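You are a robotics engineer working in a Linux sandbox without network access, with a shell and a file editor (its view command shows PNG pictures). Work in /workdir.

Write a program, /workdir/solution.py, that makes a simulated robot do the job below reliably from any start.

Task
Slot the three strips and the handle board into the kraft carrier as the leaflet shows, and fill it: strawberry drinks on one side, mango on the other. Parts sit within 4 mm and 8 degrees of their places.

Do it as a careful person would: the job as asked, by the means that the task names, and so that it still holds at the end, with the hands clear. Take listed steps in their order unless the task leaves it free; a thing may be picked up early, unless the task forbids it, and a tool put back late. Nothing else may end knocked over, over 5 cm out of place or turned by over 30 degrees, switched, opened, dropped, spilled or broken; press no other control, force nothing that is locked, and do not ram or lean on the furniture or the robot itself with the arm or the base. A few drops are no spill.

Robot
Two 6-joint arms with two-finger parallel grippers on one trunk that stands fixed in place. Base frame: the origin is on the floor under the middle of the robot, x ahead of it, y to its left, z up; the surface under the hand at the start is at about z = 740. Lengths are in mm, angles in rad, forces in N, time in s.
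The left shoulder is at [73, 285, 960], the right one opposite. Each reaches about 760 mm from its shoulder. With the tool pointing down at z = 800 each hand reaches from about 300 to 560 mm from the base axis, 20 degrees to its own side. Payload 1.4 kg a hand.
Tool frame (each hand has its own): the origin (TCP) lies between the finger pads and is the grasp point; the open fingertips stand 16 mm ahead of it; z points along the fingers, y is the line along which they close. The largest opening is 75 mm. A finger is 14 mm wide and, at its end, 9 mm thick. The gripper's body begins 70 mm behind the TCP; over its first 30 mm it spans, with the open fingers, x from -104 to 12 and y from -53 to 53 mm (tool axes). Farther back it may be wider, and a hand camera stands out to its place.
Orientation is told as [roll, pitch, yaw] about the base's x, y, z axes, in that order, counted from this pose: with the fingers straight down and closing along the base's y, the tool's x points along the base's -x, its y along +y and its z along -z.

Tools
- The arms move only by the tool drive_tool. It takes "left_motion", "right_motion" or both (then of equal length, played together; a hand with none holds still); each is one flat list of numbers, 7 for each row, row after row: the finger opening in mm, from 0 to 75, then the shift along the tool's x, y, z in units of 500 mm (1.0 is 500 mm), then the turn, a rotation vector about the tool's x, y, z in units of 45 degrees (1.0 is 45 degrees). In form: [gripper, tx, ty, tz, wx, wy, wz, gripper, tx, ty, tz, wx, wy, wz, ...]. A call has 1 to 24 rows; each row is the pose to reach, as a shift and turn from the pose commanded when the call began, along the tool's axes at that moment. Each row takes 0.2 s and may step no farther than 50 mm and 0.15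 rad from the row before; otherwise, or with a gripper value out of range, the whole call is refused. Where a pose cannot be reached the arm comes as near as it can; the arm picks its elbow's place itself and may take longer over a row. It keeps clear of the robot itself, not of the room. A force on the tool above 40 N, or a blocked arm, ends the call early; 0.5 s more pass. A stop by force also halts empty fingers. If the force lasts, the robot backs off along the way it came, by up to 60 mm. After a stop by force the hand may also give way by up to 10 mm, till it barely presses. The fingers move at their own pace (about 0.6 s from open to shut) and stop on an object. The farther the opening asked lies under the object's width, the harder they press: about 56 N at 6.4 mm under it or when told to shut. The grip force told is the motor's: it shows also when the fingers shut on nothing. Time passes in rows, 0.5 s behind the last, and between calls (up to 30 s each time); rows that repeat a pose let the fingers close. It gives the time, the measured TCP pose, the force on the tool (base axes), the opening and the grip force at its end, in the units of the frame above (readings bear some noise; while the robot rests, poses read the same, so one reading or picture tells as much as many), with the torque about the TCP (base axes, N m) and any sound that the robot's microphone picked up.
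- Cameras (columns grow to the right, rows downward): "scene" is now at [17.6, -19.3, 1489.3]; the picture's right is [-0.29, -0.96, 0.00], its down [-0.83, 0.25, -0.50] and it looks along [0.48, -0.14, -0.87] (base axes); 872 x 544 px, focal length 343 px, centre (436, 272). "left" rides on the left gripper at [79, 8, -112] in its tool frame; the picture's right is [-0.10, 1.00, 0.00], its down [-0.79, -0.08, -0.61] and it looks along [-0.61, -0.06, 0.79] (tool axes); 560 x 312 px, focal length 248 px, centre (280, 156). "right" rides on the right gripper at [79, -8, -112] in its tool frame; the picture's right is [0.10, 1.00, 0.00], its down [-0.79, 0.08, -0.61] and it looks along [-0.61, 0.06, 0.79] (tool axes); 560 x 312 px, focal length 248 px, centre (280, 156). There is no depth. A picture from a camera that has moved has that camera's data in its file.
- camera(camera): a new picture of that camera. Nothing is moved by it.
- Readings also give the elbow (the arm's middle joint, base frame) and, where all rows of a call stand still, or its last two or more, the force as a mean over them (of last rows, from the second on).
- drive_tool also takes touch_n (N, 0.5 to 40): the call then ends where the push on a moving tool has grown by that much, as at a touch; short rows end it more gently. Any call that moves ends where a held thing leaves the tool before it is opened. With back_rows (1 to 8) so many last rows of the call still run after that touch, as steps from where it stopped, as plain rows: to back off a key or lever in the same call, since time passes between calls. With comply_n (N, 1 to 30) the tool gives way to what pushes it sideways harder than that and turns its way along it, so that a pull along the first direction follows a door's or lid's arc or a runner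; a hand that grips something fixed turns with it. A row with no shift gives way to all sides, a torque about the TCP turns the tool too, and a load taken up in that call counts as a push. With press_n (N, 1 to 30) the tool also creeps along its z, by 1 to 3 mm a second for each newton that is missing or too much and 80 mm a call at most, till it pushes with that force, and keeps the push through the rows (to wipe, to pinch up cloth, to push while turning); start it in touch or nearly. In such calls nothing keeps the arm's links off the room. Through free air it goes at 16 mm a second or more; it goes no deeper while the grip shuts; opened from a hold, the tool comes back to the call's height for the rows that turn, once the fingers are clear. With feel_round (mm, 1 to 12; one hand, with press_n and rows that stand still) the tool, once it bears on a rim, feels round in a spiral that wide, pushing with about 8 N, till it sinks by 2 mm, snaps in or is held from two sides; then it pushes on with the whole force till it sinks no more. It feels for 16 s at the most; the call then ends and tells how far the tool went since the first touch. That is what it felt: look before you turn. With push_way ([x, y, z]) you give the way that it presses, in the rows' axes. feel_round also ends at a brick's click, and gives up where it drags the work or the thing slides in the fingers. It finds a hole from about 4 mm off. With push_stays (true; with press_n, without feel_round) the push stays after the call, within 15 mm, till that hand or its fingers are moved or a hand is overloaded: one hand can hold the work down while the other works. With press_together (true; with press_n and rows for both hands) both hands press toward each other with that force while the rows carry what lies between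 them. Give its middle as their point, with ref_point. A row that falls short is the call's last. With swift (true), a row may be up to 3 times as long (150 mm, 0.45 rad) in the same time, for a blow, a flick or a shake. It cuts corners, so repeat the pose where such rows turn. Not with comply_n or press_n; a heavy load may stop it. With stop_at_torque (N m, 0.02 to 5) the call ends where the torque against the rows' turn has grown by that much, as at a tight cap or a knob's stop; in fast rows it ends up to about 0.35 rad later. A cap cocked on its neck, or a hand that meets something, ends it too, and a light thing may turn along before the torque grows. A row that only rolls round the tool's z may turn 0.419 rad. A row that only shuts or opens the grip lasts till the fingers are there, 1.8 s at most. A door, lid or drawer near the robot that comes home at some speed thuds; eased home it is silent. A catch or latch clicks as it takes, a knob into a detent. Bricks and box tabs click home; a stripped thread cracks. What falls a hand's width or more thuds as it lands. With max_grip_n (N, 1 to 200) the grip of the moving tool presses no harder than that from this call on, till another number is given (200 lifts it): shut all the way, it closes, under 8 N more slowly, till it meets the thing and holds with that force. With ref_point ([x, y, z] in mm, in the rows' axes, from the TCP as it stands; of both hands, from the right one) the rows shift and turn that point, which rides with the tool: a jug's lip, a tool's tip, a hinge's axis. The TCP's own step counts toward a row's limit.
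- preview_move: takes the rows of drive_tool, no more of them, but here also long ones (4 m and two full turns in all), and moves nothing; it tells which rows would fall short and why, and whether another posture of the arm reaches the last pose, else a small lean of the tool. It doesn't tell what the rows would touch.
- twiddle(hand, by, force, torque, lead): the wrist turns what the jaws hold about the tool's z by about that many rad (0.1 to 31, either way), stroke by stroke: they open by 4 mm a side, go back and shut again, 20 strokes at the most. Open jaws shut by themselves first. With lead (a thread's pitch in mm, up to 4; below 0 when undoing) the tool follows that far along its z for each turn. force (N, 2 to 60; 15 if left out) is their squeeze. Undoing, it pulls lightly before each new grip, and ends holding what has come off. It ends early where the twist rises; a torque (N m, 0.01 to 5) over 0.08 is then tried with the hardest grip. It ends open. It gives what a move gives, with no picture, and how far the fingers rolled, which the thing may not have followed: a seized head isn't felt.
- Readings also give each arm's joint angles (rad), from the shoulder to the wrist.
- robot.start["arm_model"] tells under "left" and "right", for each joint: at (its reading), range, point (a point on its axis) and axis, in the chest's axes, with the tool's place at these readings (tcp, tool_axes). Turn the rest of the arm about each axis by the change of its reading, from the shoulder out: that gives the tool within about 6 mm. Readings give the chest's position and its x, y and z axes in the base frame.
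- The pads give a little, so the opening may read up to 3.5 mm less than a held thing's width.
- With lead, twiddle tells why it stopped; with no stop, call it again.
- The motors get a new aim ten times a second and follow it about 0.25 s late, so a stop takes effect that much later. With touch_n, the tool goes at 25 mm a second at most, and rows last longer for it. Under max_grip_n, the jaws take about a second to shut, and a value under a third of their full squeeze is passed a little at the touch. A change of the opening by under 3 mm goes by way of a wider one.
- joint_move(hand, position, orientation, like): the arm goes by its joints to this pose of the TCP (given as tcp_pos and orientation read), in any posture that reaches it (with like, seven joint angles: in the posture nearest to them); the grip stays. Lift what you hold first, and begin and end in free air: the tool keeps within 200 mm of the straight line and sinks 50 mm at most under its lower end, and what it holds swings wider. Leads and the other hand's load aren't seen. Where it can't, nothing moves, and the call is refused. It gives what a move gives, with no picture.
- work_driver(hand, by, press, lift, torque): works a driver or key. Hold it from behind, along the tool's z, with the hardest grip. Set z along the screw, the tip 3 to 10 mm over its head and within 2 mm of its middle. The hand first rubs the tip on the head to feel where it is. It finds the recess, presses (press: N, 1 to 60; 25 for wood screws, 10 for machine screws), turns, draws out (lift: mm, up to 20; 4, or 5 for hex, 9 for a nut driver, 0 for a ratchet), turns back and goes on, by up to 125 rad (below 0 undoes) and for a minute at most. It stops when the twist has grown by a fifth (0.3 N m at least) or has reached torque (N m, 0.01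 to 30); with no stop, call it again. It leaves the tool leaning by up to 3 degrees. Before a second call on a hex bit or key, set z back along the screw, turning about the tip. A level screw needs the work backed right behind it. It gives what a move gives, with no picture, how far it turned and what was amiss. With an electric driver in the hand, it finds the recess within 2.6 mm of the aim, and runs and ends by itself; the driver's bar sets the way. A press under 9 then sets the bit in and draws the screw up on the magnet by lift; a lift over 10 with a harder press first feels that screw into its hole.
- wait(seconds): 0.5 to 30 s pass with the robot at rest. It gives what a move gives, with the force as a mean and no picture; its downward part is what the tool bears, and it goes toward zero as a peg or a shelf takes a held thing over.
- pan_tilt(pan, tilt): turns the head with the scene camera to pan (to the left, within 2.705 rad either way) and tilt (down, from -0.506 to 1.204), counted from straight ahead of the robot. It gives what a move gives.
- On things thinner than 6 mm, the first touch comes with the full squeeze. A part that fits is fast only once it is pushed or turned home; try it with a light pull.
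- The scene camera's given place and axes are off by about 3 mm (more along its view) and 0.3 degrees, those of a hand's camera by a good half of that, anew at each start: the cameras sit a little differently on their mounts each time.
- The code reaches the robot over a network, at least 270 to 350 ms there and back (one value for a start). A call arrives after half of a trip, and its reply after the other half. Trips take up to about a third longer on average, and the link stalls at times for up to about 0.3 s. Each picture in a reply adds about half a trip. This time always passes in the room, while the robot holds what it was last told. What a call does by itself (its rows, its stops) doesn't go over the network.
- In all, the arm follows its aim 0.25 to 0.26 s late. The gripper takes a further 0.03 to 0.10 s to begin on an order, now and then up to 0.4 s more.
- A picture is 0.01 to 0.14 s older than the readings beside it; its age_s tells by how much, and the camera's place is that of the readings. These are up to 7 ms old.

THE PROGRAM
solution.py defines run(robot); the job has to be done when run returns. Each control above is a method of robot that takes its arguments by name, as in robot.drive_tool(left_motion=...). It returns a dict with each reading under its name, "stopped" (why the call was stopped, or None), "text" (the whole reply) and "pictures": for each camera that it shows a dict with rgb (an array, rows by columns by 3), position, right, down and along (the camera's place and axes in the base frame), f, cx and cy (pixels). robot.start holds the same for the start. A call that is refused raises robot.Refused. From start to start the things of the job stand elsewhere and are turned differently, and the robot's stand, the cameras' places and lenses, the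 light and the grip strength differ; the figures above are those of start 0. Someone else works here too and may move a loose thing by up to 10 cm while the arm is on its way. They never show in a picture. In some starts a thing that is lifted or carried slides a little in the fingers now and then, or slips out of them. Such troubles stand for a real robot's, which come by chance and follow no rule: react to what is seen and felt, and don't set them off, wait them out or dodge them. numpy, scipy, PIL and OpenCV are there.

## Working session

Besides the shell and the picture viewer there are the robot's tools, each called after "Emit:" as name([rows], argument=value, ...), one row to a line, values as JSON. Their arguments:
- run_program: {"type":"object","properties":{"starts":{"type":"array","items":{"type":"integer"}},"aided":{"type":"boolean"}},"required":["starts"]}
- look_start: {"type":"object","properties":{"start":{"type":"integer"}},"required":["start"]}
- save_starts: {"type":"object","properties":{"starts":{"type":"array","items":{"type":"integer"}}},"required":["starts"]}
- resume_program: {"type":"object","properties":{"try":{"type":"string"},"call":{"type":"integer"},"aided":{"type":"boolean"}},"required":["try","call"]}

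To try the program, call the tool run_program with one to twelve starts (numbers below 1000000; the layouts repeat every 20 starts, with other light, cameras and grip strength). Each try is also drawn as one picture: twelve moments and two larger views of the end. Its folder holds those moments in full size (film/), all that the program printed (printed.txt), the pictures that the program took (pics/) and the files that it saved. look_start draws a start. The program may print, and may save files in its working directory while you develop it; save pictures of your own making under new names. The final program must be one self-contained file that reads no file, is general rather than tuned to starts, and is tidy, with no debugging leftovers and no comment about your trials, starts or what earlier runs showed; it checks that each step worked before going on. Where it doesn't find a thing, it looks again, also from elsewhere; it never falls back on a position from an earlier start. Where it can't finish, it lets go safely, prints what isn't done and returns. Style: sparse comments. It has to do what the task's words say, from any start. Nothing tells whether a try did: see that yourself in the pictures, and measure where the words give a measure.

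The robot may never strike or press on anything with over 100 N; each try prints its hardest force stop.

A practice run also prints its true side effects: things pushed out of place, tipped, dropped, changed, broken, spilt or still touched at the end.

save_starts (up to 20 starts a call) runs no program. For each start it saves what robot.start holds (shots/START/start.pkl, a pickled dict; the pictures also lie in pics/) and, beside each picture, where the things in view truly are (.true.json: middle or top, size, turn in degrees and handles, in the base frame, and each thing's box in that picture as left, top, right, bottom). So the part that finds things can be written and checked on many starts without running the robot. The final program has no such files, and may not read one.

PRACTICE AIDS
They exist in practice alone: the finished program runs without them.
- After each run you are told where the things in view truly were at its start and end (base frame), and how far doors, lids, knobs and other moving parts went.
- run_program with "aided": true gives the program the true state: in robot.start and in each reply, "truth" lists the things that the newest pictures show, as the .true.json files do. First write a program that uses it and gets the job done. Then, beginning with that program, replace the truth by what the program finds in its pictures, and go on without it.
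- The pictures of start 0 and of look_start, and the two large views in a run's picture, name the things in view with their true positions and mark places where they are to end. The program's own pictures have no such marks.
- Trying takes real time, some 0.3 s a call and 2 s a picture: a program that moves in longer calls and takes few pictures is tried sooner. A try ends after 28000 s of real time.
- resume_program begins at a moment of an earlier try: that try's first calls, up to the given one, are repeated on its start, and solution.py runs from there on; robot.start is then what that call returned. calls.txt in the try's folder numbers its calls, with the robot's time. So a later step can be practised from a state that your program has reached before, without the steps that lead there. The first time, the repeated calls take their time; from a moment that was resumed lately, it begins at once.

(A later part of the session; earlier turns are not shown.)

```bash
cd /workdir; cat src/job.py
```

```text
ON_TABLE, UPRIGHT = spread_of(8, 8, .2, .1, .1, 4), spread_of(8, 8, .2, .1, .1, .01)
NUDGED, SHOVED = spread_of(1, 1, 0, 0, 0, .6), spread_of(12, 12, 0, 0, 0, 5)
NEAR, FAR = (150, -560), (720, 400)
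TILTS, SWINGS = np.radians(np.arange(-7, 50, 7)), np.radians(np.arange(-105, 106, 15))
STAGES = {STRIP: (50, 40, 32, 12, -2), BOARD: (58, 40, 30, 20, 10, -2), BOTTLE: (59, 48, 38, 20, -1)}


def cap_grip(tilt):
    """The hand's pose on a bottle's cap, with the fingertips just clear of its shoulder."""
    overlap = max((7.2 - 7 * abs(np.sin(tilt))) / np.cos(tilt), 3)
    return hand_pose((0, 0, 81.7), 0, tilt) @ pose((1, 0, overlap - 14.5))


def worth(room, free):
    return np.where((room > .02) & (free > 1), 25 * np.minimum(room, .2) + .4 * np.minimum(free, 10), -99)


class Job(Station):
    def __init__(self, robot):
        super().__init__(robot)
        self.carrier, self.rack, self.stand = self.thing(CARRIER), self.thing(RACK), self.thing(STAND)
        self.leaflets = [self.thing(LEAFLET) for _ in range(2)]
        self.strips, self.board = [self.thing(STRIP) for _ in range(3)], self.thing(BOARD)
        self.bottles = {flavour: [self.thing(BOTTLE) for _ in range(4)] for flavour in FLAVOURS}
        for strip, T in zip(self.strips, RACKED):
            strip.put(T, spread_of(1.5, .3, .2, 1.5, .2, .3), self.rack)
        self.board.put(pose(Z * FLOOR), spread_of(1.5, .3, .2, 1.5, .2, .2), self.stand)
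        self.seats, self.calibrated, self.near_side = {}, [], None

    def set_down(self, body, fit):
        body.put(flat(*fit.T[:2, 3], yaw_of(fit.T)), UPRIGHT if body.shape is BOTTLE else ON_TABLE)

    def survey(self):
        """Finds everything that stands on the table in a picture from the head."""
        for arm in self.arms:
            self.park(arm)
        view = self.look()
        if not self.leaflets[0].known:
            for leaflet, fit in zip(self.leaflets, find_leaflets(view)):
                self.set_down(leaflet, fit)
        for body in (self.carrier, self.rack, self.stand):
            self.find_holder(view, body)
        self.find_drinks(view)

    def find_holder(self, view, body):
        shape, parts = self.whole(body)
        others = [other for other in self.standing(parts) if other[0] is not BOTTLE]
        if not body.known:
            self.set_down(body, find_brown(view, shape, NEAR, FAR, -np.pi / 2, others))
        else:
            there = body.T[:2, 3]
            fit = find_brown(view, shape, there - 130, there + 130, yaw_of(body.T), others)
            if fit.score > refine(view, shape, body.T, body.T, loose_root(), others, (3, 2)).score + 3:
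                self.set_down(body, fit)
            else:
                body.loosen(NUDGED * 4)
        if not self.measure(view, body, .4, shape=shape, but=parts):
            body.known = False
            raise Trouble('the carrier, the rack or the stand is not to be seen')

    def find_drinks(self, view):
        colours = tints(view)
        loose = {flavour: [b for b in bottles if b.parent is None] for flavour, bottles in self.bottles.items()}
        for flavour, bottles in loose.items():
            for bottle in bottles:
                bottle.known = bottle.known and capped(view, colours[flavour], bottle.T) and self.measure(view, bottle, .55)
        found = find_bottles(view, NEAR, FAR, self.standing())
        for flavour, bottles in loose.items():
            fits = [fit for kind, fit in found if kind == flavour and fit.share > .58]
            for bottle, fit in zip([b for b in bottles if not b.known], fits):
                self.set_down(bottle, fit)
                self.measure(view, bottle)

    def calibrate(self, arm):
        """Finds the hand's camera on its mount from the fingers, and the joints' errors from the carrier."""
        corners = apply(self.carrier.T, np.c_[rectangle(178, 91), np.full(4, RIM)])
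        self.park(self.other(arm))
        self.travel(arm, self.viewpoint(arm, corners, lambda view: self.sharpness(view, self.carrier), (270, 380), 29))
        view = self.look(arm, masked=False)
        self.measure(view, arm.fingers, shape=finger_shape(arm.width))
        self.mask(view)
        self.see_carrier(view)
        self.take_in(view)
        self.calibrated.append(arm)

    def see_carrier(self, view):
        shape, parts = self.whole(self.carrier)
        if not self.measure(view, self.carrier, .55, SHOVED, shape, parts):
            raise Trouble('the carrier is not where it was')

    def take_in(self, view, but=()):
        """Measures whatever else the picture shows well."""
        for thing in self.things:
            if thing.known and thing.shape is not LEAFLET and thing not in but and thing is not self.carrier:
                U = view.pixels(apply(thing.T, thing.shape.middle))
                if view.open_at(U) and np.linalg.norm(thing.T[:3, 3] - view.T[:3, 3]) < 400:
                    self.measure(view, thing, .65)

    def rate(self, arm, poses, width, but=()):
        """For each group of poses: the room to the joints' limits, and to the things round the first pose."""
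        poses = np.array(poses)
        q, room = arm.solve(poses.reshape(-1, 4, 4))
        room, free = room.reshape(poses.shape[:2]).min(1), np.full(len(poses), -9.0)
        if (room > 0).any():
            free[room > 0] = self.clearance(arm, q[::poses.shape[1]][room > 0], width, but=but)[:, 0]
        return room, free

    def plan_card(self, card, seats):
        """The hand, its pose on the card, and which of the seats to take it to."""
        height, places = (51, (10,)) if card.shape is STRIP else (106, (-35, -18, 0, 15))
        grips, dislike = [], []
        for flip in (0, np.pi):
            for tilt in range(-10, 46, 5):
                for along in places:
                    grips.append(pose(R=turn(Z * flip)) @ hand_pose((along, 0, height), 0, np.radians(tilt)))
                    dislike.append(abs(tilt - 12) / 10 + abs(along) / 25)
        options = []
        for arm in self.arms:
            pick = worth(*self.rate(arm, [[card.T @ G, raised(card.T @ G, 30)] for G in grips], 22, [card]))
            for seat in seats:
                T = self.carrier.T @ seat
                place = worth(*self.rate(arm, [[T @ G, raised(T @ G, 65)] for G in grips], 12, [card, self.carrier, *self.strips]))
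                total = pick + place - dislike
                options.append((total.max(), arm, grips[total.argmax()], seat))
        best = max(options, key=lambda option: option[0])
        if best[0] < -50:
            raise Trouble('no hand reaches both a card and its place')
        return best[1:]

    def cap_grips(self, T, rise, width, but):
        """For each hand and tilt, how good the best heading is for holding a bottle at T, and that grip."""
        worths, best = [], []
        for arm in self.arms:
            bearing = np.arctan2(*(T[:3, 3] - arm.chain.points[0])[1::-1]) - yaw_of(T)
            grips = np.array([[pose(R=turn(Z * (bearing + a))) @ cap_grip(tilt) for a in SWINGS] for tilt in TILTS])
            poses = T @ grips.reshape(-1, 4, 4)
            value = worth(*self.rate(arm, np.stack([poses, raised(poses, rise)], 1), width, but))
            value = value.reshape(len(TILTS), -1) - .5 * np.abs(SWINGS) - np.abs(TILTS - .25)[:, None] * 2
            worths.append(value.max(1))
            best.append(grips[np.arange(len(TILTS)), value.argmax(1)])
        return np.concatenate(worths), np.concatenate(best)

    def plan_bottle(self, flavour):
        """The next bottle of this flavour, the hand, its pose on the bottle, and the seat."""
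        if self.near_side is None:
            self.near_side = -1 if self.carrier.T[0, 1] > 0 else 1
        side = self.near_side * (1 if flavour == FLAVOURS[0] else -1)
        taken = [self.seats[b][:3, 3] for b in self.bottles[flavour] if self.seated(b)]
        cells = [pose((x, side * CELLS_Y, FLOOR)) for x in CELLS_X if all(abs(x - p[0]) > 9 for p in taken)]
        bottles = [b for b in self.bottles[flavour] if b.known and not self.seated(b)]
        if not bottles:
            raise Trouble(f'a {flavour} drink is not to be seen')
        picks = [self.cap_grips(b.T, 50, 42, [b]) for b in bottles]
        places = [self.cap_grips(self.carrier.T @ cell, 70, 34, []) for cell in cells]
        total = np.array([[pick[0] + place[0] for place in places] for pick in picks])
        pairs = zip(*linear_sum_assignment(-total.max(2)))
        i, j = max(pairs, key=lambda pair: total[pair].max())
        k = total[i, j].argmax()
        if total[i, j, k] < -50:
            raise Trouble('no hand reaches both a bottle and its place')
        grip = picks[i][1][k]
        return bottles[i], self.arms[k // len(TILTS)], grip, cells[j] @ places[j][1][k] @ inverse(grip)

    def pick(self, arm, part, grip):
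        holder = part.parent
        arm.grip = 42.0 if part.shape is BOTTLE else 22.0
        self.travel(arm, raised(part.T @ grip, self.headroom(arm, part.T @ grip, 30, 55)))
        for height in (16, 0):
            view = self.look(arm)
            if holder:
                shape, parts = self.whole(holder)
                seen = self.measure(view, holder, .55, SHOVED, shape, parts)
            else:
                seen = self.measure(view, part, .55, spread_of(12, 12, 0, 0, 0, 0))
            if not seen:
                raise Trouble('a part is not where it was')
            self.take_in(view, [holder or part])
            arm.settle(raised(part.T @ grip, height), 1.2)
        arm.jaws(0)
        if not arm.holding(part.shape):
            raise Trouble('the fingers missed a part')
        self.take(arm, part)
        arm.slide(raised(arm.T, self.headroom(arm, arm.T, 25, 75)), 12)
        self.check_load(arm)
        self.see_load(self.look(arm), part)

    def take(self, arm, part):
        """Notes that the part now rides in the fingers, squared up between their pads."""
        part.hand_to(arm)
        arm.load, L = part, part.local
        if part.shape is BOTTLE:
            part.loosen(spread_of(1, 1, .5, 1.5, 1.5, 0, about=pose(Z * 81)))
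        else:
            normal = Y * np.sign(L[1, 1])
            R = turn(np.cross(L[:3, 1], normal)) @ L[:3, :3]
            pinch = inverse(L)[:3, 3] * (1, 0, 1)
            part.loosen(spread_of(.4, 20, .4, 20, .6, 20, about=pose(pinch)))
            part.tie(arm, pose(-R @ pinch, R), sigmas(99, .15, 99, .25, 99, .25))
        arm.unsettle(.5)

    def see_load(self, view, part):
        if not self.measure(view, part, .45, spread_of(3, .2, 3, .5, 6, .5, about=inverse(part.local) @ pose(Z * 8))):
            raise Trouble('the part in the fingers is not as it should be')

    def watch(self, arm, part):
        """Brings the other hand to where its camera sees the part and the carrier from the side."""
        other = self.other(arm)
        points = np.vstack([apply(part.T, part.shape.lines[::5, 0]), apply(self.carrier.T, np.c_[rectangle(100, 80), np.full(4, RIM)])])
        T = self.viewpoint(other, points, lambda view: self.sharpness(view, part) + .5 * self.sharpness(view, self.carrier))
        if T is not None and other.miss(T) > 1:
            self.travel(other, T)
        return T is not None

    def sight(self, arm, part):
        view = self.look(arm)
        self.see_carrier(view)
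        self.see_load(view, part)

    def aim(self, part, seat, height, aside=0.0):
        return self.carrier.T @ pose((0, aside * np.sign(seat[1, 3]), height)) @ seat @ inverse(part.local)

    def off(self, part, seat):
        return unstep(inverse(self.carrier.T @ seat) @ part.T)

    def seated(self, part):
        if part.parent is not self.carrier:
            return False
        d = self.off(part, self.seats[part])
        return np.linalg.norm(d[:3]) < 3.5 and np.linalg.norm(d[3:]) < np.radians(6)

    def line_up(self, arm, part, seat, height):
        within = 1.1 if part.shape is BOTTLE else .7
        for _ in range(4):
            arm.settle(self.aim(part, seat, height), within, point=part.local[:3, 3])
            self.sight(arm, part)
            d = self.off(part, seat)
            if np.abs(d[:2]).max() < within and np.abs(d[3:]).max() < .02 * within:
                break

    def lower(self, arm, part, seat, heights):
        """Lowers the part from stage to stage; returns whether nothing held it up."""
        for height in heights:
            arm.slide(self.aim(part, seat, height), 5, free=False)
            self.check_load(arm)
            if self.off(part, seat)[2] > max(height + 3, 1.8):
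                return False
        return True

    def approach(self, arm, part, seat):
        """The pose over the seat to come to first: high, and clear of what stands in the carrier."""
        hover = STAGES[part.shape][0]
        shifts = np.array([(hover + up, aside) for up in range(6, 60, 8) for aside in ((10, 20, 30) if seat[1, 3] else (0,))])
        poses = np.array([self.aim(part, seat, *shift) for shift in shifts])
        q, room = arm.solve(poses)
        value = np.minimum(self.clearance(arm, q)[:, 0], 16) + shifts @ (.1, -.1) + 100 * np.minimum(room, .06)
        return poses[(value - 99 * (room < 0)).argmax()]

    def insert(self, arm, part, seat):
        hover, *stages = STAGES[part.shape]
        self.travel(arm, self.approach(arm, part, seat))
        self.sight(arm, part)
        arm.slide(self.aim(part, seat, hover + 6, 4), 15)
        watched = part.shape is not BOTTLE and self.watch(arm, part)
        for attempt in range(5):
            if watched:
                self.sight(self.other(arm), part)
            self.line_up(arm, part, seat, hover)
            done = self.lower(arm, part, seat, stages)
            self.carrier.loosen(NUDGED)
            if done:
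                return
            part.loosen(spread_of(.3, .1, .5, .2, 1, .2, about=inverse(part.local)))
            self.sight(arm, part)
            arm.slide(raised(arm.T, hover - self.off(part, seat)[2]), 8, free=False)
        raise Trouble('a part would not go in')

    def release(self, arm, part, seat):
        arm.slide(arm.T, free=False)
        arm.jaws(34 if part.shape is BOTTLE else 14)
        arm.load, self.seats[part] = None, seat
        play = spread_of(.8, .8, .5, 1, 1, .01) if part.shape is BOTTLE else spread_of(.6, .25, 1, .7, .7, .3)
        part.put(seat, play, self.carrier)
        self.carrier.loosen(NUDGED)
        arm.unsettle(.5)
        arm.slide(raised(arm.T, self.headroom(arm, arm.T, 30, 60)), 12)
        view = self.look(arm)
        self.see_carrier(view)
        if not self.measure(view, part, .45, spread_of(1, 1, 8, 2, 3, .01)):
            raise Trouble('a part is not in its place')

    def move(self, part, arm, grip, seat):
        self.pick(arm, part, grip)
        self.insert(arm, part, seat)
        self.release(arm, part, seat)

    def next_move(self):
        for strip, x in zip(self.strips, SLOTS_X):
            if not self.seated(strip):
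                return strip, *self.plan_card(strip, [pose((x, 0, FLOOR), turn(Z * a)) for a in (np.pi / 2, -np.pi / 2)])
        if not self.seated(self.board):
            return self.board, *self.plan_card(self.board, [pose(Z * FLOOR, turn(Z * a)) for a in (0, np.pi)])
        for flavour, bottles in self.bottles.items():
            if not all(map(self.seated, bottles)):
                return self.plan_bottle(flavour)
        return None
```

```bash
cd /workdir; cat src/vis.py src/world.py
```

```text
class Prism:
    """Outlines in the frame's xy plane, drawn out from z0 to z1."""

    def __init__(self, loops, z0, z1, frame=np.eye(4)):
        self.loops = [np.array(l, float) for l in loops]
        self.a = np.vstack(self.loops)
        self.b = np.vstack([np.roll(l, -1, 0) for l in self.loops])
        self.z0, self.z1, self.frame = z0, z1, frame

    def edges(self, levels=None, uprights=True):
        lift = lambda P, z: np.c_[P, np.full(len(P), z)]
        E = [np.stack([lift(self.a, z), lift(self.b, z)], 1) for z in levels or (self.z0, self.z1)]
        if uprights:
            E.append(np.stack([lift(self.a, self.z0), lift(self.a, self.z1)], 1))
        return apply(self.frame, np.vstack(E))

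    def hides(self, eye, P):
        back = inverse(self.frame)
        P, eye = apply(back, P), apply(back, eye)
        d = eye - P
        d[np.abs(d[:, 2]) < 1e-6, 2] = 1e-6
        t = np.sort(np.c_[self.z0 + .02 - P[:, 2], self.z1 - .02 - P[:, 2]] / d[:, 2:], 1)
        t0, t1 = np.maximum(t[:, 0], .4 / np.linalg.norm(d, axis=1)), np.minimum(t[:, 1], 1)
        out = np.zeros(len(P), bool)
        k = np.flatnonzero(t1 > t0)
        s, u = P[k, :2] + d[k, :2] * t0[k, None], d[k, :2] * (t1 - t0)[k, None]
        e = self.b - self.a
        w = self.a[None] - s[:, None]
        den = u[:, None, 0] * e[:, 1] - u[:, None, 1] * e[:, 0]
        den[np.abs(den) < 1e-12] = 1e-12
        along = (w[..., 0] * e[:, 1] - w[..., 1] * e[:, 0]) / den
        across = (w[..., 0] * u[:, None, 1] - w[..., 1] * u[:, None, 0]) / den
        cut = (across >= 0) & (across < 1) & (along > 0)
        out[k] = (cut & (along < 1)).any(1) | (cut.sum(1) % 2 == 1)
        return out


def rectangle(w, d, x=0.0, y=0.0):
    return [(x - w / 2, y - d / 2), (x + w / 2, y - d / 2), (x + w / 2, y + d / 2), (x - w / 2, y + d / 2)]


def pieces(edges, counts):
    """Cuts each edge into about so many pieces; gives their middles and (shortened) half spans."""
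    n = np.rint(counts).astype(int)
    which = np.repeat(np.arange(len(edges)), n)
    k = np.arange(len(which)) - np.repeat(np.cumsum(n) - n, n)
    span = (edges[which, 1] - edges[which, 0]) / n[which, None]
    return edges[which, 0] + span * (k[:, None] + .5), span * .4


def camera_pose(pic):
    R = np.array([pic['right'], pic['down'], pic['along']], float).T
    return pose(pic['position'], Rotation.from_matrix(R).as_matrix())


class View:
    """A picture, its camera's pose T, and the mask of the pixels that the robot itself doesn't cover."""

    def __init__(self, pic, camera=None):
        self.camera, self.T, self.slopes = camera, camera.T if camera else camera_pose(pic), None
        self.f, self.c = pic['f'], np.array([pic['cx'], pic['cy']]) - .5
        self.rgb = np.ascontiguousarray(pic['rgb'][..., :3])
        self.tone = np.sqrt(self.rgb.astype(np.float32) + 8) * 22
        self.size = np.array(self.rgb.shape[1::-1])
        self.free = np.ones(self.rgb.shape[:2], np.uint8)

    def pixels(self, P):
        C = apply(inverse(self.T), P)
        return C[..., :2] / np.maximum(C[..., 2:], 1.0) * self.f + self.c

    def rays(self, U):
        U = np.atleast_2d(U)
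        return unit(np.c_[(U - self.c) / self.f, np.ones(len(U))] @ self.T[:3, :3].T)

    def on_level(self, U, z):
        d = self.rays(U)
        return self.T[:3, 3] + d * ((z - self.T[2, 3]) / np.minimum(d[:, 2], -1e-3))[:, None]

    def sample(self, image, U):
        flat_ = U.reshape(-1, U.shape[-2], 2).astype(np.float32)
        out = cv2.remap(image, flat_[..., 0], flat_[..., 1], cv2.INTER_LINEAR, borderMode=cv2.BORDER_REPLICATE)
        return out.reshape(U.shape[:-1] + image.shape[2:])

    def open_at(self, U):
        inside = ((U > 2) & (U < self.size - 3)).all(-1)
        I = np.clip(np.rint(U), 0, self.size - 1).astype(int)
        return inside & (self.free[I[..., 1], I[..., 0]] > 0)

    def cover(self, hulls=(), balls=(), rim=2):
        covered, back = np.zeros_like(self.free), inverse(self.T)
        for hull in hulls:
            if apply(back, hull)[:, 2].min() > 15:
                cv2.fillConvexPoly(covered, cv2.convexHull(np.rint(self.pixels(hull)).astype(np.int32)), 1)
        for ball in balls:
            depth = apply(back, ball[:3])[2]
            if depth > ball[3] + 15:
                cv2.circle(covered, tuple(int(u) for u in self.pixels(ball[:3])), int(ball[3] * self.f / depth), 1, -1)
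        self.free &= 1 - cv2.dilate(covered, np.ones((2 * rim + 1,) * 2))

    def unhidden(self, P, bodies):
        seen = np.ones(len(P), bool)
        for shape, T in bodies:
            back = inverse(T)
            eye, Q = apply(back, self.T[:3, 3]), apply(back, P)
            near = seen & (np.linalg.norm(np.cross(unit(Q - eye), shape.middle - eye), axis=1) < shape.radius)
            if near.any():
                seen[near] = ~shape.hides(eye, Q[near])
        return seen

    def marks(self, shape, T, others=(), piece=7.0):
        """Short visible pieces of the shape's edges: middles and half spans in the shape's frame."""
        E = shape.edges(apply(inverse(T), self.T[:3, 3]))
        depth = apply(inverse(self.T) @ T, E)[..., 2]
        size = np.linalg.norm(np.diff(self.pixels(apply(T, E)), axis=1)[:, 0], axis=1)
        keep = (depth.min(1) > 5) & (size > 1.5)
        mid, half = pieces(E[keep], np.clip(size[keep] / piece, 1, 60))
        P = apply(T, np.vstack([mid - half, mid + half]))
        ok = self.open_at(self.pixels(P))
        ok[ok] = self.unhidden(P[ok], [(shape, T), *others])
        ok = ok.reshape(2, -1).all(0)
        return mid[ok], half[ok]

    def normals(self, T, mid, half):
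        U = self.pixels(apply(T, mid))
        t = self.pixels(apply(T, mid + half)) - U
        return U, t, unit(t[:, ::-1] * [-1, 1])

    def edge_profiles(self, U, t, n, reach):
        """Edge strength across each mark, in half pixels from -reach to reach."""
        s = np.arange(-2 * reach - 1, 2 * reach + 2) / 2
        grid = U[:, None, None] + np.linspace(-1, 1, 5)[:, None, None] * t[:, None, None] + s[:, None] * n[:, None, None]
        colour = self.sample(self.tone, grid).mean(1)
        colour = cv2.GaussianBlur(colour, (5, 1), .9)
        g = colour[:, 2:] - colour[:, :-2]
        grey = g.mean(-1, keepdims=True)
        strength = np.sqrt(grey[..., 0] ** 2 + 1.5 * ((g - grey) ** 2).sum(-1))
        return strength * self.open_at(grid[:, 2, 1:-1])

    def jacobian(self, T, mid, n):
        M = inverse(self.T) @ T
        C = apply(M, mid)
        g = np.c_[n, -(n * C[:, :2]).sum(1) / C[:, 2]] * (self.f / C[:, 2:]) @ M[:3, :3]
        return np.c_[g, np.cross(mid, g)]

    def slope_maps(self):
        if self.slopes is None:
            soft = cv2.GaussianBlur(self.tone, (0, 0), .7)
            gx, gy = (cv2.Sobel(soft, cv2.CV_32F, a, 1 - a) / 8 for a in (1, 0))
            maps = []
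            for a in np.arange(12) * np.pi / 12:
                on = np.linalg.norm(gx * np.cos(a) + gy * np.sin(a), axis=2)
                off = np.linalg.norm(gy * np.cos(a) - gx * np.sin(a), axis=2)
                g = np.maximum(on - 1.5 * off, 0).astype(np.float32)
                g = cv2.dilate(g / (g + 12), np.ones((2, 2)))
                maps.append(cv2.GaussianBlur(g - cv2.blur(g, (15, 15)), (0, 0), 1.0))
            self.slopes = np.array(maps)
        return self.slopes


def peaks(strength, reach, keep=6):
    a, b, c = strength[:, :-2], strength[:, 1:-1], strength[:, 2:]
    height = np.where((b > a) & (b >= c) & (a > 0) & (c > 0), b, 0)
    where = (np.arange(1, strength.shape[1] - 1) + .5 * (a - c) / np.minimum(a - 2 * b + c, -1e-6)) / 2 - reach
    best = np.argsort(-height, 1)[:, :keep]
    height = np.take_along_axis(height, best, 1)
    return np.where(height > 0, np.take_along_axis(where, best, 1), 1e3), height ** 2 / (height ** 2 + 36)


class Fit:
    """A fitted pose; share is the part of its count edge marks that met an edge, info and pull feed the filter."""

    def __init__(self, T, score=-1e3, share=0.0, count=0, info=None, pull=None):
        self.T, self.score, self.share, self.count, self.info, self.pull = T, score, share, count, info, pull


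def refine(view, shape, T, prior, root, others=(), reaches=(5, 3, 2)):
    """Fits the pose T to the picture's edges; root's columns are the one-sigma steps from prior."""
    weight = np.linalg.pinv(root)
    for reach in reaches:
        mid, half = view.marks(shape, T, others)
        if len(mid) < 4:
            return Fit(T)
        U, t, n = view.normals(T, mid, half)
        S, W = peaks(view.edge_profiles(U, t, n, reach), reach, min(6, 2 * reach))
        J, away = view.jacobian(T, mid, n), unstep(inverse(prior) @ T)
        A, x0, x = J @ root, weight @ away, np.zeros(root.shape[1])
        for sigma in np.geomspace(reach * .4, .5, 8):
            r = S - (A @ x)[:, None]
            like = W * np.exp(-.5 * (r / sigma) ** 2)
            like /= like.sum(1, keepdims=True) + .15
            sure, k = like.sum(1), .4 / sigma ** 2
            x += np.linalg.solve(k * A.T @ (A * sure[:, None]) + np.eye(len(x)), k * A.T @ (like * r).sum(1) - x0 - x)
        T = T @ step(root @ x)
    hit = (W * np.exp(-.5 * ((S - (A @ x)[:, None]) / .6) ** 2)).max(1)
    info = k * J.T @ (J * sure[:, None])
    return Fit(T, hit.sum() - .3 * len(hit) - .5 * ((x0 + x) ** 2).sum(), hit.mean(), len(hit),
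               info, k * J.T @ (like * S).sum(1) + info @ away)


def search(view, shape, T, root, others=(), reach=24, tries=4):
    """Finds a shape whose picture may lie up to reach pixels from where T puts it."""
    mid, half = view.marks(shape, T, others, 5.0)
    if len(mid) < 6:
        return Fit(T)
    U, t, n = view.normals(T, mid, half)
    maps, centre, found = view.slope_maps() * view.free, U.mean(0), []
    pad = reach + 40
    maps = np.pad(maps, ((0, 0), (pad, pad), (pad, pad)))
    radius = np.sqrt(((U - centre) ** 2).sum(1).mean())
    notch = min(2.5 / radius, .06)
    rolls = notch * np.arange(-int(reach / view.f / notch), int(reach / view.f / notch) + 1)
    for roll in rolls:
        for zoom in (1 - notch, 1, 1 + notch):
            V = centre + zoom * (U - centre) @ turn(Z * roll)[:2, :2].T
            I = np.clip(np.rint(V), -39, view.size + 38).astype(int) + pad - reach
            kind = np.rint((np.arctan2(n[:, 1], n[:, 0]) + roll) / np.pi * 12).astype(int) % 12
            total = sum(maps[k, v:v + 2 * reach + 1, u:u + 2 * reach + 1] for k, (u, v) in zip(kind, I))
            for v, u in np.argwhere((total == cv2.dilate(total, np.ones((5, 5)))) & (total >= .7 * total.max())):
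                found.append((total[v, u], V + (u - reach, v - reach)))
    found.sort(key=lambda f: -f[0])
    fits, used = [], []
    for _, V in found:
        if all(np.abs(V - other).mean() > 2.5 for other in used):
            used.append(V)
            G = T
            for _ in range(3):
                A = np.vstack([view.jacobian(G, mid, np.tile(e, (len(mid), 1))) for e in np.eye(2)]) @ root
                x0, k = np.linalg.pinv(root) @ unstep(inverse(T) @ G), 2.0 / len(mid)
                r = (V - view.pixels(apply(G, mid))).T.ravel()
                G = G @ step(root @ np.linalg.solve(k * A.T @ A + np.eye(len(x0)), k * A.T @ r - x0))
            fits.append(refine(view, shape, G, T, root, others, (7, 5, 3, 2)))
            if len(fits) == tries:
                break
    return max(fits, key=lambda f: f.score)


class Belief:
    """A Kalman filter over everything that is uncertain: joints, camera mounts and the poses of things."""

    def __init__(self):
        self.x, self.P, self.bodies = np.zeros(STATES), np.zeros((STATES, STATES)), []
        self.used = 0

    def reserve(self, sigma):
        block = np.arange(self.used, self.used + len(sigma))
        self.used += len(sigma)
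        self.P[block, block] = np.square(sigma)
        return block

    def learn(self, J, info, pull, floor=0.0):
        """Takes in a measurement of J @ error, given in information form."""
        S = J @ self.P @ J.T + floor
        K = self.P @ J.T @ np.linalg.inv(np.eye(len(J)) + info @ S)
        self.x += K @ pull
        self.P -= K @ info @ J @ self.P
        self.P = (self.P + self.P.T) / 2
        for body in self.bodies:
            body.local = body.local @ step(self.x[body.block])
            self.x[body.block] = 0


def sigmas(x, y, z, roll, pitch, yaw):
    """Millimetres and degrees as one vector of mm and rad."""
    return np.r_[x, y, z, np.radians([roll, pitch, yaw])]


def carry(T):
    """Maps a small step of a frame to the step of a frame that rides on it at T."""
    A, Rt = np.zeros((6, 6)), T[:3, :3].T
    A[:3, :3] = A[3:, 3:] = Rt
    A[:3, 3:] = Rt @ np.cross(T[:3, 3], np.eye(3))
    return A


def spread_of(*sizes, about=np.eye(4)):
    """The covariance of a pose that is unsure by so many mm and degrees along and round the axes of about."""
    A = carry(inverse(about)) * sigmas(*sizes)
    return A @ A.T


class Body:
    """An uncertain pose, on its own or riding on a parent (a hand or another body)."""

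    def __init__(self, belief, shape=None):
        self.belief, self.shape, self.block = belief, shape, belief.reserve(np.zeros(6))
        self.parent, self.local, self.known = None, np.eye(4), False
        belief.bodies.append(self)

    @property
    def T(self):
        return self.parent.T @ self.local if self.parent else self.local

    def jacobian(self):
        J = carry(self.local) @ self.parent.jacobian() if self.parent else np.zeros((6, STATES))
        J[:, self.block] += np.eye(6)
        return J

    def against(self, other):
        return self.jacobian() - carry(inverse(other.T) @ self.T) @ other.jacobian()

    def put(self, T, spread, parent=None):
        self.parent, self.local, self.known = parent, T, True
        self.belief.P[self.block] = self.belief.P[:, self.block] = 0
        self.loosen(spread)

    def loosen(self, spread):
        self.belief.P[np.ix_(self.block, self.block)] += spread

    def hand_to(self, parent):
        F = np.eye(STATES)
        F[self.block] = self.against(parent) if parent else self.jacobian()
        self.parent, self.local = parent, inverse(parent.T) @ self.T if parent else self.T
        self.belief.P = F @ self.belief.P @ F.T

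    def tie(self, other, T, sigma):
        """Learns that this body is at T on the other one."""
        info = np.diag(1 / np.square(sigma))
        self.belief.learn(self.against(other), info, info @ unstep(inverse(self.T) @ other.T @ T))
```

```bash
cd /workdir; cat src/shapes.py src/find.py; cat dev/harness.py dev/e7.py dev/e8.py
```

```text
def slab(a, b, c, at=(0, 0, 0), rounded=0.0):
    """A collision box with full sizes a, b, c, standing on the point at; its upright edges may be rounded."""
    return np.r_[at[0], at[1], at[2] + c / 2, a / 2 - rounded, b / 2 - rounded, c / 2, rounded]


def gap(shape, T, P):
    """Distances of points from the slabs of a shape at T."""
    d = np.abs(apply(inverse(T), P)[:, None] - shape.slabs[:, :3]) - shape.slabs[:, 3:6]
    sideways = np.linalg.norm(np.maximum(d[..., :2], 0), axis=-1) - shape.slabs[:, 6]
    return np.hypot(np.maximum(sideways, 0), np.maximum(d[..., 2], 0)).min(1)


def beads(line, spacing, radius=0.0):
    line, out = np.array(line, float), []
    for a, b in zip(line, line[1:]):
        out.append(np.linspace(a, b, int(np.linalg.norm(b - a) / spacing) + 1, endpoint=False))
    out = np.vstack(out + [line[-1]])
    return np.c_[out, np.full(len(out), radius)]


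class Shape:
    """Solids that hide, edges to be seen, slabs to keep clear of and balls that stand for it when it is carried."""

    def __init__(self, solids, edges, slabs=(), balls=None):
        self.solids, self.lines, self.slabs, self.balls = solids, np.vstack(edges), np.array(slabs), balls
        corners = self.lines.reshape(-1, 3)
        self.middle = (corners.min(0) + corners.max(0)) / 2
        self.radius = np.linalg.norm(corners - self.middle, axis=1).max() + 1
        if len(slabs):
            reach = self.slabs[:, 3:6] + self.slabs[:, 6:] * (1, 1, 0)
            low, high = (self.slabs[:, :3] - reach).min(0), (self.slabs[:, :3] + reach).max(0)
            self.box = (low + high) / 2, (high - low) / 2

    def edges(self, eye):
        return self.lines

    def hides(self, eye, P):
        return np.any([np.zeros(len(P), bool)] + [s.hides(eye, P) for s in self.solids], 0)


class Bottle(Shape):
    profile = np.array([(0, 17.2), (1.5, 18.5), (4, 19.1), (58, 19.2), (62, 18.6), (66, 17), (70, 14.6), (74, 11.5),
                        (79.3, 11.5), (79.4, 12.4), (84, 12.4)])

    def __init__(self):
        rings = [self.ring(z) for z in (19.6, 55.6, 79.4, 84)]
        self.skin = np.vstack([self.ring(z, 32) for z in self.profile[:8, 0]])
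        super().__init__([], [np.stack([r, np.roll(r, 1, 0)], 1) for r in rings],
                         [slab(38, 38, 65, rounded=19), slab(32, 32, 72, rounded=16), slab(25, 25, 84, rounded=12.5)],
                         beads([(0, 0, 15), (0, 0, 65)], 12, 21))
        self.middle, self.radius = Z * 42, 47

    def ring(self, z, n=16):
        a = np.arange(n) * 2 * np.pi / n
        r = np.interp(z, *self.profile.T) * (1 + 3.3 / n ** 2)
        return np.c_[r * np.cos(a), r * np.sin(a), np.full(n, z)]

    def edges(self, eye):
        ahead = unit(self.middle - eye)
        side = unit(np.cross(ahead, (.1, .2, 1)))
        d = self.skin - eye
        shadow = 1e3 * np.c_[d @ side, d @ np.cross(ahead, side)] / np.maximum(d @ ahead, 1)[:, None]
        rim = self.skin[cv2.convexHull(shadow.astype(np.float32), returnPoints=False)[:, 0]]
        rim = np.stack([rim, np.roll(rim, 1, 0)], 1)
        return np.vstack([self.lines, rim[rim[..., 2].max(1) < self.profile[7, 0]]])

    def hides(self, eye, P):
        d = unit(eye - P)
        nearest = ((self.middle - P) * d).sum(1, keepdims=True)
        t = np.maximum(nearest + np.linspace(-46, 46, 40), 1)
        Q = P[:, None] + t[..., None] * d[:, None]
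        return (np.hypot(Q[..., 0], Q[..., 1]) < np.interp(Q[..., 2], *self.profile.T, 0, 0) - .5).any(1)


class Group(Shape):
    def __init__(self, parts):
        super().__init__([], [apply(T, shape.lines) for shape, T in parts], parts[0][0].slabs)
        self.parts = parts

    def hides(self, eye, P):
        return np.any([shape.hides(apply(inverse(T), eye), apply(inverse(T), P)) for shape, T in self.parts], 0)


def card(half_outline, slabs, holes=()):
    """A piece of card that stands on its lower edge, its length along x."""
    outline = half_outline + [(-x, z) for x, z in half_outline[::-1]]
    solid = Prism([outline, *holes], -CARD / 2, CARD / 2, pose(R=turn(X * np.pi / 2)))
    return Shape([solid], [solid.edges()], slabs, beads([(x, 0, z) for x, z in outline + outline[:1]], 10, 2))


def carrier_shape():
    outer, inner = rectangle(178, 91), rectangle(172.2, 85.3)
    walls = Prism([outer, inner], 0, RIM)
    ribs = Prism([rectangle(3, 5.5, x + a, y) for x in SLOTS_X for a in (-3.25, 3.25) for y in (-40.25, 40.25)], FLOOR, 44)
    edges = [walls.edges([RIM], False), Prism([outer], 0, RIM).edges([0]), Prism([inner], FLOOR, RIM).edges([FLOOR])]
    return Shape([walls, ribs], edges, [slab(178, 91, RIM)])


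def block_shape(a, b, c):
    solid = Prism([rectangle(a, b)], 0, c)
    return Shape([solid], [solid.edges()], [slab(a, b, c)])


def leaflet_shape():
    solid = Prism([rectangle(420, 305, 0, 152.5)], -1, 0, pose(R=turn(X * np.pi / 3)))
    steps = [slab(420, 200 - .56 * z, 15, (0, 100 + .28 * z, z)) for z in range(0, 270, 15)]
    return Shape([solid], [solid.edges([0], False)], steps + [slab(1500, 40, 500, (0, 225, 0))])


def slot(x, depth):
    return [(x - 4.7, 0), (x - 1.65, 4), (x - 1.65, depth), (x + 1.65, depth), (x + 1.65, 4), (x + 4.7, 0)]


CARRIER, RACK, STAND, LEAFLET = carrier_shape(), block_shape(104, 121, 16), block_shape(187, 33, 17), leaflet_shape()
BOTTLE = Bottle()
STRIP = card([(40.7, 0), (42.2, 2), (42.2, 54), (4.7, 54), (1.65, 50), (1.65, 23)], [slab(84, CARD, 54)])
HOLE = [(24.7 + 10 * np.cos(a), 84 + 10 * np.sin(a)) for a in np.linspace(-np.pi / 2, np.pi / 2, 5)]
BOARD = card(slot(0, 24)[3:] + slot(43, 24) + [(83.5, 0), (85, 2), (85, 54), (60, 54), (48, 108)],
             [slab(170, CARD, 54), slab(120, CARD, 72), slab(112, CARD, 90), slab(104, CARD, 108)],
             [HOLE + [(-x, z) for x, z in HOLE[::-1]]])
RACKED = [pose((0, y, FLOOR)) for y in (-45, 0, 45)]
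FULL_RACK = Group([(RACK, np.eye(4))] + [(STRIP, T) for T in RACKED])
FULL_STAND = Group([(STAND, np.eye(4)), (BOARD, pose(Z * FLOOR))])

# A finger in the tool frame, y counted outward from its pad: what its camera sees of it, and its sections along z.
FINGER_BACK = np.array([(7.2, 1.7, 14.3), (7.17, 4.69, -1.79), (7.43, 6.64, -13.93), (7.8, 9.87, -22.79),
                        (7.8, 13.66, -31.8), (7.91, 20.72, -48.95)])
FINGER_PAD = np.array([(7.2, 1.7, 14.3), (5.32, 0, 14.69), (-4.65, -.13, 14.34), (-17.36, -.36, -1.69),
                       (-28.84, .4, -14.86), (-42.29, 1.32, -29.87)])
FINGER_CUTS = np.array([[(x, y, z) for x in (near, far) for y in (inner, outer)] for z, near, far, inner, outer in
                        [(15, 6, -5, 0, 2), (-1, 7, -22, 0, 4.7), (-14, 7.5, -35, 0, 6.7), (-29, 8, -50, 1, 13),
                         (-44, 8, -91, 2, 19), (-62, 8, -91, 3, 23)]], float)
WRIST = np.array([(-44, 0, -125, 42), (25, 0, -115, 25), (55, 0, -125, 25), (91, 0, -128, 36)])


def both_fingers(points, width):
    points = points + Y * width / 2
    return np.concatenate([points, points * (1, -1, 1)])


def finger_shape(width):
    return Shape([], [both_fingers(np.stack([line[:-1], line[1:]], 1), width) for line in (FINGER_BACK, FINGER_PAD)])


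def hand_hulls(width):
    fingers = both_fingers(np.concatenate([FINGER_CUTS[:-1], FINGER_CUTS[1:]], 1), width)
    return [*fingers, np.array([(x, y, z) for x in (-104, 12) for y in (-57, 57) for z in (-65, -100)], float)]


def hand_balls(width):
    finger = np.vstack([beads(FINGER_CUTS[:, k], 7)[:, :3] for k in range(4)])
    fingers = both_fingers(finger, width)
    body = [(x, y, -82, 20) for x in np.linspace(-88, -4, 4) for y in np.linspace(-40, 40, 4)]
    return np.vstack([np.c_[fingers, np.zeros(len(fingers))], body, WRIST])


def hand_bulk(width):
    body = [(x, y, -78, 36) for x in (-76, -16) for y in (-30, 30)]
    fingers = both_fingers(np.array([(-5, 2, 0), (-18, 8, -32), (-50, 8, -45)]), width)
    return np.vstack([body, np.c_[fingers, [16, 25, 25] * 2], WRIST])


def carried(T, balls):
    """The balls as each of the poses T carries them."""
    P = balls[:, :3] @ T[:, :3, :3].transpose(0, 2, 1) + T[:, None, :3, 3]
    return np.dstack([P, np.broadcast_to(balls[:, 3], P.shape[:2])])


def tints(view):
    """Maps of how much each pixel looks like a strawberry's pink, a mango's orange, brown card or wood, the table."""
    r, g, b = np.moveaxis(np.log(cv2.GaussianBlur(view.rgb, (0, 0), .6).astype(np.float32) + 12), 2, 0)
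    over = lambda v, low, high: np.clip((v - low) / (high - low), 0, 1)
    return {'strawberry': over(r - g, .4, .65) * over(b - g, -.02, .1),
            'mango': over(r - b, .85, 1.15) * over(g - b, .45, .65),
            'brown': over(r - g, 0, .08) * over(g - b, 0, .1),
            'table': over(g - r, .03, .12)}


def grid(low, high, spacing):
    return np.stack(np.meshgrid(*(np.arange(a, b + 1, spacing) for a, b in zip(low, high))), -1).reshape(-1, 2)


def lookup(view, image, P):
    """The image's values where the points show, zero where the robot or the picture's border hides them."""
    U = view.pixels(P)
    I = np.clip(np.rint(U), 0, view.size - 1).astype(int)
    return image[I[..., 1], I[..., 0]] * view.open_at(U)


def on_table(spots, height=0.0):
    return np.c_[spots, np.full(len(spots), TABLE + height)]


def loose_root(shift=4.0, angle=3.0):
    return np.diag(sigmas(shift, shift, 2, .4, .4, angle))


def sweep(view, shape, spots, yaws, others=(), tries=6):
    """Tries a shape standing at every spot and heading; returns the best fits, the best first."""
    if not len(spots):
        return []
    maps, back, scores = view.slope_maps() * view.free, inverse(view.T), []
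    for yaw in yaws:
        T = flat(*spots.mean(0), yaw)
        eye = apply(inverse(T), view.T[:3, 3])
        mid, half = pieces(shape.edges(eye), np.linalg.norm(np.diff(shape.edges(eye), axis=1)[:, 0], axis=1) / shape.radius * 5)
        seen = ~shape.hides(eye, mid)
        mid, half = mid[seen] @ T[:3, :3].T @ back[:3, :3].T, half[seen] @ T[:3, :3].T @ back[:3, :3].T
        C = (apply(back, on_table(spots))[:, None] + mid).astype(np.float32)
        U = C[..., :2] / np.maximum(C[..., 2:], 1)
        t = half[:, :2] - U * half[:, 2:]
        kind = np.rint(np.arctan2(t[..., 0], -t[..., 1]) / np.pi * 12).astype(int) % 12
        I = np.clip(np.rint(U * view.f + view.c), 0, view.size - 1).astype(int)
        inside = ((I > 0) & (I < view.size - 1)).all(-1)
        scores.append((maps[kind, I[..., 1], I[..., 0]] * inside).mean(1))
    scores, fits = np.array(scores), []
    for _ in range(tries):
        k, i = np.unravel_index(scores.argmax(), scores.shape)
        scores[np.ix_(np.abs(wrap(yaws - yaws[k], np.pi)) < .15, np.linalg.norm(spots - spots[i], axis=1) < shape.radius / 8)] = -1
        T = flat(*spots[i], yaws[k])
        fits.append(refine(view, shape, T, T, loose_root(), others, (4, 3, 2)))
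    return sorted(fits, key=lambda fit: -fit.score)


def open_spots(view, low, high, spacing, others):
    """Spots on the table top that no leaflet hides and no other thing stands on."""
    spots = grid(low, high, spacing)
    green = cv2.morphologyEx((tints(view)['table'] > .5).astype(np.uint8), cv2.MORPH_OPEN, np.ones((5, 5)))
    if not green.any():
        return spots[:0]
    top = cv2.fillConvexPoly(np.zeros_like(green), cv2.convexHull(cv2.findNonZero(green)), 1)
    spots = spots[lookup(view, top, on_table(spots)) > 0]
    spots = spots[view.unhidden(on_table(spots, 30), [other for other in others if other[0] is LEAFLET])]
    for shape, T in others:
        if len(shape.slabs):
            spots = spots[gap(shape, T, on_table(spots, 10)) > 10]
    return spots


def find_brown(view, shape, low, high, yaw, others=()):
    """The carrier, the rack or the stand, with what stands in it; yaw is a guess, good to a quarter turn."""
    spots, brown = open_spots(view, low, high, 4.0, others), tints(view)['brown']
    width = np.abs(shape.lines[..., :2]).max((0, 1)).min() * .6
    around = np.c_[grid((-width, -width), (width, width), width), np.full(9, 18)]
    spots = spots[lookup(view, brown, on_table(spots)[:, None] + around).mean(1) > .7]
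    fits = sweep(view, shape, spots, yaw + np.radians(np.arange(-90, 90, 3.0)), others)
    return fits[0] if fits else Fit(np.eye(4))


def find_leaflets(view):
    """The job's leaflet, and the next one to its right."""
    yaws, found = np.radians(np.arange(-96, -83, 1.0)), []
    spots = grid((400, -300), (720, 300), 4.0)
    green, along = tints(view)['table'], np.linspace(-200, 200, 15)[:, None] * Y
    for _ in range(2):
        foot = on_table(spots)[:, None] + along
        fits = sweep(view, LEAFLET, spots[lookup(view, green, foot + (22, 0, 25)).mean(1) < .05], yaws, tries=6)
        if not fits or fits[0].share < .4:
            break
        found.append(fits[0])
        spots = fits[0].T[:2, 3] + grid((-40, -620), (40, -470), 4.0)
    return found


CAP_TOP = np.array([(0, 0, 84), (7, 0, 84), (-7, 0, 84), (0, 7, 84), (0, -7, 84)], float)


def capped(view, colour, T):
    return lookup(view, colour, apply(T, CAP_TOP)).mean() > .6


def find_bottles(view, low, high, others=()):
    """Standing bottles, as (flavour, fit), the surest first."""
    spots, colours, found = open_spots(view, low, high, 2.5, others), tints(view), []
    if not len(spots):
        return []
    base = on_table(spots)
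    toward = unit((view.T[:3, 3] - base) * (1, 1, 0))
    for flavour in FLAVOURS:
        cap = lookup(view, colours[flavour], base[:, None] + CAP_TOP).mean(1)
        shoulder = lookup(view, colours[flavour], base + 17.5 * toward + Z * 63)
        label = lookup(view, cv2.blur(colours[flavour], (3, 3)), base + 19 * toward + Z * 46)
        score = cap - .3 * shoulder + .2 * label - (cap < .6)
        for _ in range(24):
            i = score.argmax()
            if score[i] < .5:
                break
            score[np.linalg.norm(spots - spots[i], axis=1) < 12] = -1
            T = flat(*spots[i], 0)
            fit = refine(view, BOTTLE, T, T, loose_root(3, .01), others, (3, 2))
            if capped(view, colours[flavour], fit.T):
                found.append((flavour, fit))
    apart = []
    for flavour, fit in sorted(found, key=lambda f: -f[1].score):
        if all(np.linalg.norm(fit.T[:2, 3] - other.T[:2, 3]) > 33 for _, other in apart):
            apart.append((flavour, fit))
    return apart


import pickle, time, os, sys, traceback
np.set_printoptions(suppress=True, precision=1, linewidth=200)
LOG, PICS = open('trace.txt', 'w'), []
def say(*a): print(*a, file=LOG, flush=True)
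def name(job, b):
    for k, v in vars(job).items():
        if v is b: return k
        if isinstance(v, list) and any(x is b for x in v) and k != 'things': return k[:-1] + str([x is b for x in v].index(True))
    for k, v in job.bottles.items():
        if b in v: return k[0] + str(v.index(b))
    return 'fingers'
def six(d): return '[%.2f %.2f %.2f | %.1f %.1f %.1f]' % (*d[:3], *np.degrees(d[3:]))
class Spy:
    def __init__(s, r): s.r, s.start, s.Refused, s.n, s.last = r, r.start, r.Refused, 0, None
    def __getattr__(s, k):
        def f(**a):
            o = getattr(s.r, k)(**a); s.n += 1; s.last = o
            if k == 'camera': s.pic = o
            elif o['stopped'] or 'out of reach' in o['text']:
                say('   !!', s.n, o['stopped'], [l for l in o['text'].split('\n') if 'reach' in l]); print('call', s.n, 'stopped:', o['stopped'])
            return o
        return f
FITS = []
def spy(cls, fn, after):
    old = getattr(cls, fn)
    def f(*a, **k):
        r = old(*a, **k); after(r, *a, **k); return r
    setattr(cls, fn, f)
def before(cls, fn, pre):
    old = getattr(cls, fn)
    def f(*a, **k):
        pre(*a, **k); return old(*a, **k)
    setattr(cls, fn, f)
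_refine, _search = refine, search
def refine(*a, **k):
    f = _refine(*a, **k); FITS.append(f); return f
def search(*a, **k):
    n = len(FITS); f = _search(*a, **k); del FITS[n:]; FITS.append(f); return f
def on_look(v, job, arm=None, **k):
    o = job.robot.pic; hand = arm.hand if arm else 'scene'
    v.entry = dict(pic=o['pictures'][hand], hand=hand, truth=o.get('truth'), call=job.robot.n); PICS.append(v.entry); snap(job, v)
    say(' look', len(PICS) - 1, hand, 'call', job.robot.n)
def snap(job, v):
    v.entry.update(T=v.camera.T, free=np.packbits(v.free), things=[(name(job, b), b.T) for b in job.things if b.known], arms=[(a.T, a.width) for a in job.arms])
_measure = Station.measure
def measure(job, v, b, *a, **k):
    FITS.clear(); T0 = inverse(v.camera.T) @ b.T; ok = _measure(job, v, b, *a, **k); snap(job, v)
    m = pose(b.shape.middle) if b.shape else np.eye(4)
    say('    ', name(job, b), 'ok' if ok else 'FAIL', ' '.join('%.2f/%d' % (f.share, f.count) for f in FITS), six(unstep(inverse(T0 @ m) @ inverse(v.camera.T) @ b.T @ m)) if ok else '')
    return ok
Station.measure = measure
spy(Station, 'look', on_look)
spy(Station, 'travel', lambda r, j, arm, goal: say(' travel', arm.hand, goal[:3, 3], 'yaw %.0f tilt %.0f' % (np.degrees(np.arctan2(-goal[0, 1], goal[1, 1])), -np.degrees(np.arcsin(goal[2, 0]))), 'miss %.1f' % arm.miss(goal)))
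spy(Arm, 'slide', lambda r, arm, goal, *a, **k: say('  slide', arm.hand, goal[:3, 3], 'err', arm.T[:3, 3] - goal[:3, 3], '%.1f°' % np.degrees(np.linalg.norm(unstep(inverse(goal) @ arm.T)[3:])), 'F', arm.robot.last[arm.hand + '_wrist_force'], 'w', arm.width))
spy(Arm, 'jaws', lambda r, arm, w, **k: say('  jaws', arm.hand, w, '->', arm.width))
spy(Job, 'off', lambda r, *a: say('   off', six(r)))
JOINTS=[]
_follow=Arm.follow
def follow(arm,path,free=True,**k):
    x=arm.belief.x; e=dict(hand=arm.hand,read0=arm.read.copy(),aim0=arm.aim.copy(),q0=arm.q,path=np.array(path),off=x[arm.offset]+x[arm.play],lash=x[arm.lash],band=arm.band.copy(),free=free,load=arm.load is not None)
    r=_follow(arm,path,free,**k); e.update(read1=arm.read.copy(),aim1=arm.aim.copy(),sent=arm.sent,q1=arm.q,call=arm.robot.n); JOINTS.append(e); return r
Arm.follow=follow
before(Arm,'send',lambda arm,aims,**k: setattr(arm,'sent',np.array(aims)))
def checkpoint(job):
    r = job.robot
    for x in (job, *job.arms): x.robot = None
    shapes = [b.shape for b in job.things]
    for b in job.things: b.shape = [k for k in ('CARRIER', 'RACK', 'STAND', 'LEAFLET', 'STRIP', 'BOARD', 'BOTTLE') if globals()[k] is b.shape][0]
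    class P(pickle.Pickler):
        def persistent_id(s, o): return o.__name__ if isinstance(o, type) and globals().get(o.__name__) is o and o.__module__.startswith('<') else None
    P(open('state%d.pkl' % r.n, 'wb')).dump((job, r.start))
    for b, s in zip(job.things, shapes): b.shape = s
    for x in (job, *job.arms): x.robot = r
    say('CHECKPOINT', r.n, 'time', r.last and r.last.get('time'), 'cpu %.0f' % time.process_time())
def restore(path, robot):
    class U(pickle.Unpickler):
        def persistent_load(s, k): return globals()[k]
    job, robot.start = U(open(path, 'rb')).load()
    for b in job.things: b.shape = globals()[b.shape]
    for x in (job, *job.arms): x.robot = robot
    return job
def finish(job):
    for e in PICS: e['pic'] = dict(e['pic'], rgb=cv2.imencode('.png', e['pic']['rgb'][..., :3])[1])
    pickle.dump(PICS, open('pics.pkl', 'wb')); pickle.dump(JOINTS, open('joints.pkl', 'wb'))
    for a in job.arms: say(a.hand, 'offset', job.belief.x[a.offset] * 1e3, 'lash %.1f' % (job.belief.x[a.lash] * 1e3), 'band', a.band * 1e3)
before(Job,'next_move',lambda j: checkpoint(j))
before(Job,'move',lambda j,p,a,G,seat: say('==== MOVE',name(j,p),a.hand,p.T[:3,3],'->',seat[:3,3]))
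def run(robot):
    job=Job(Spy(robot))
    try:
        if not job.calibrated:
            job.survey()
            for arm in job.arms[::-1]: job.calibrate(arm)
        while (m:=job.next_move()): job.move(*m)
        for arm in job.arms: job.park(arm)
        job.look()
    except Trouble as e:
        print('TROUBLE',e); say('TROUBLE',e); job.look()
    finally: finish(job)
def run(robot):
    job=Job(Spy(robot)); job.survey(); arm=job.arms[0]; out=[]
    for T in (hand_pose((243,-200,930),np.radians(-72),np.radians(42)),hand_pose((292,14,930),np.radians(-90),np.radians(10))):
        job.travel(arm,T); a0=arm.aim.copy()
        for j in (1,2,3):
            rec=[]
            for d in list(range(4,41,4))+list(range(36,-41,-4))+list(range(-36,1,4)):
                a=a0+np.eye(6)[j]*d*1e-3; arm.send(a[None]); o=arm.robot.last
                rec.append((d,arm.read-a0,np.array(o['left_joint angles'])[arm.chain.used]-a0))
            out.append((j,rec))
    pickle.dump(out,open('steps.pkl','wb'))
    job.travel(arm,hand_pose((300,0,950),-.2,.7)); 
    def pv(Ts):
        back=inverse(arm.chain.forward(arm.aim)); rows=[[30,*unstep(back@T)/np.repeat([500,np.pi/4],3)] for T in Ts]
        return robot.preview_move(left_motion=np.ravel(rows).tolist())['text']
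    for x in (240,270,300,315,330):
        say(x,pv([hand_pose((x,0,z),0,.7) for z in range(950,790,-7)])[:330])
    for y in (0,100,200):
        say('y',y,pv([hand_pose((x,y,960),0,.7) for x in range(330,100,-10)])[:330])
    for z in (810,850,):
        say('z',z,pv([hand_pose((300,0,930),0,.0)]+[hand_pose((x,0,z),0,.0) for x in range(300,160,-7)])[:330])
```

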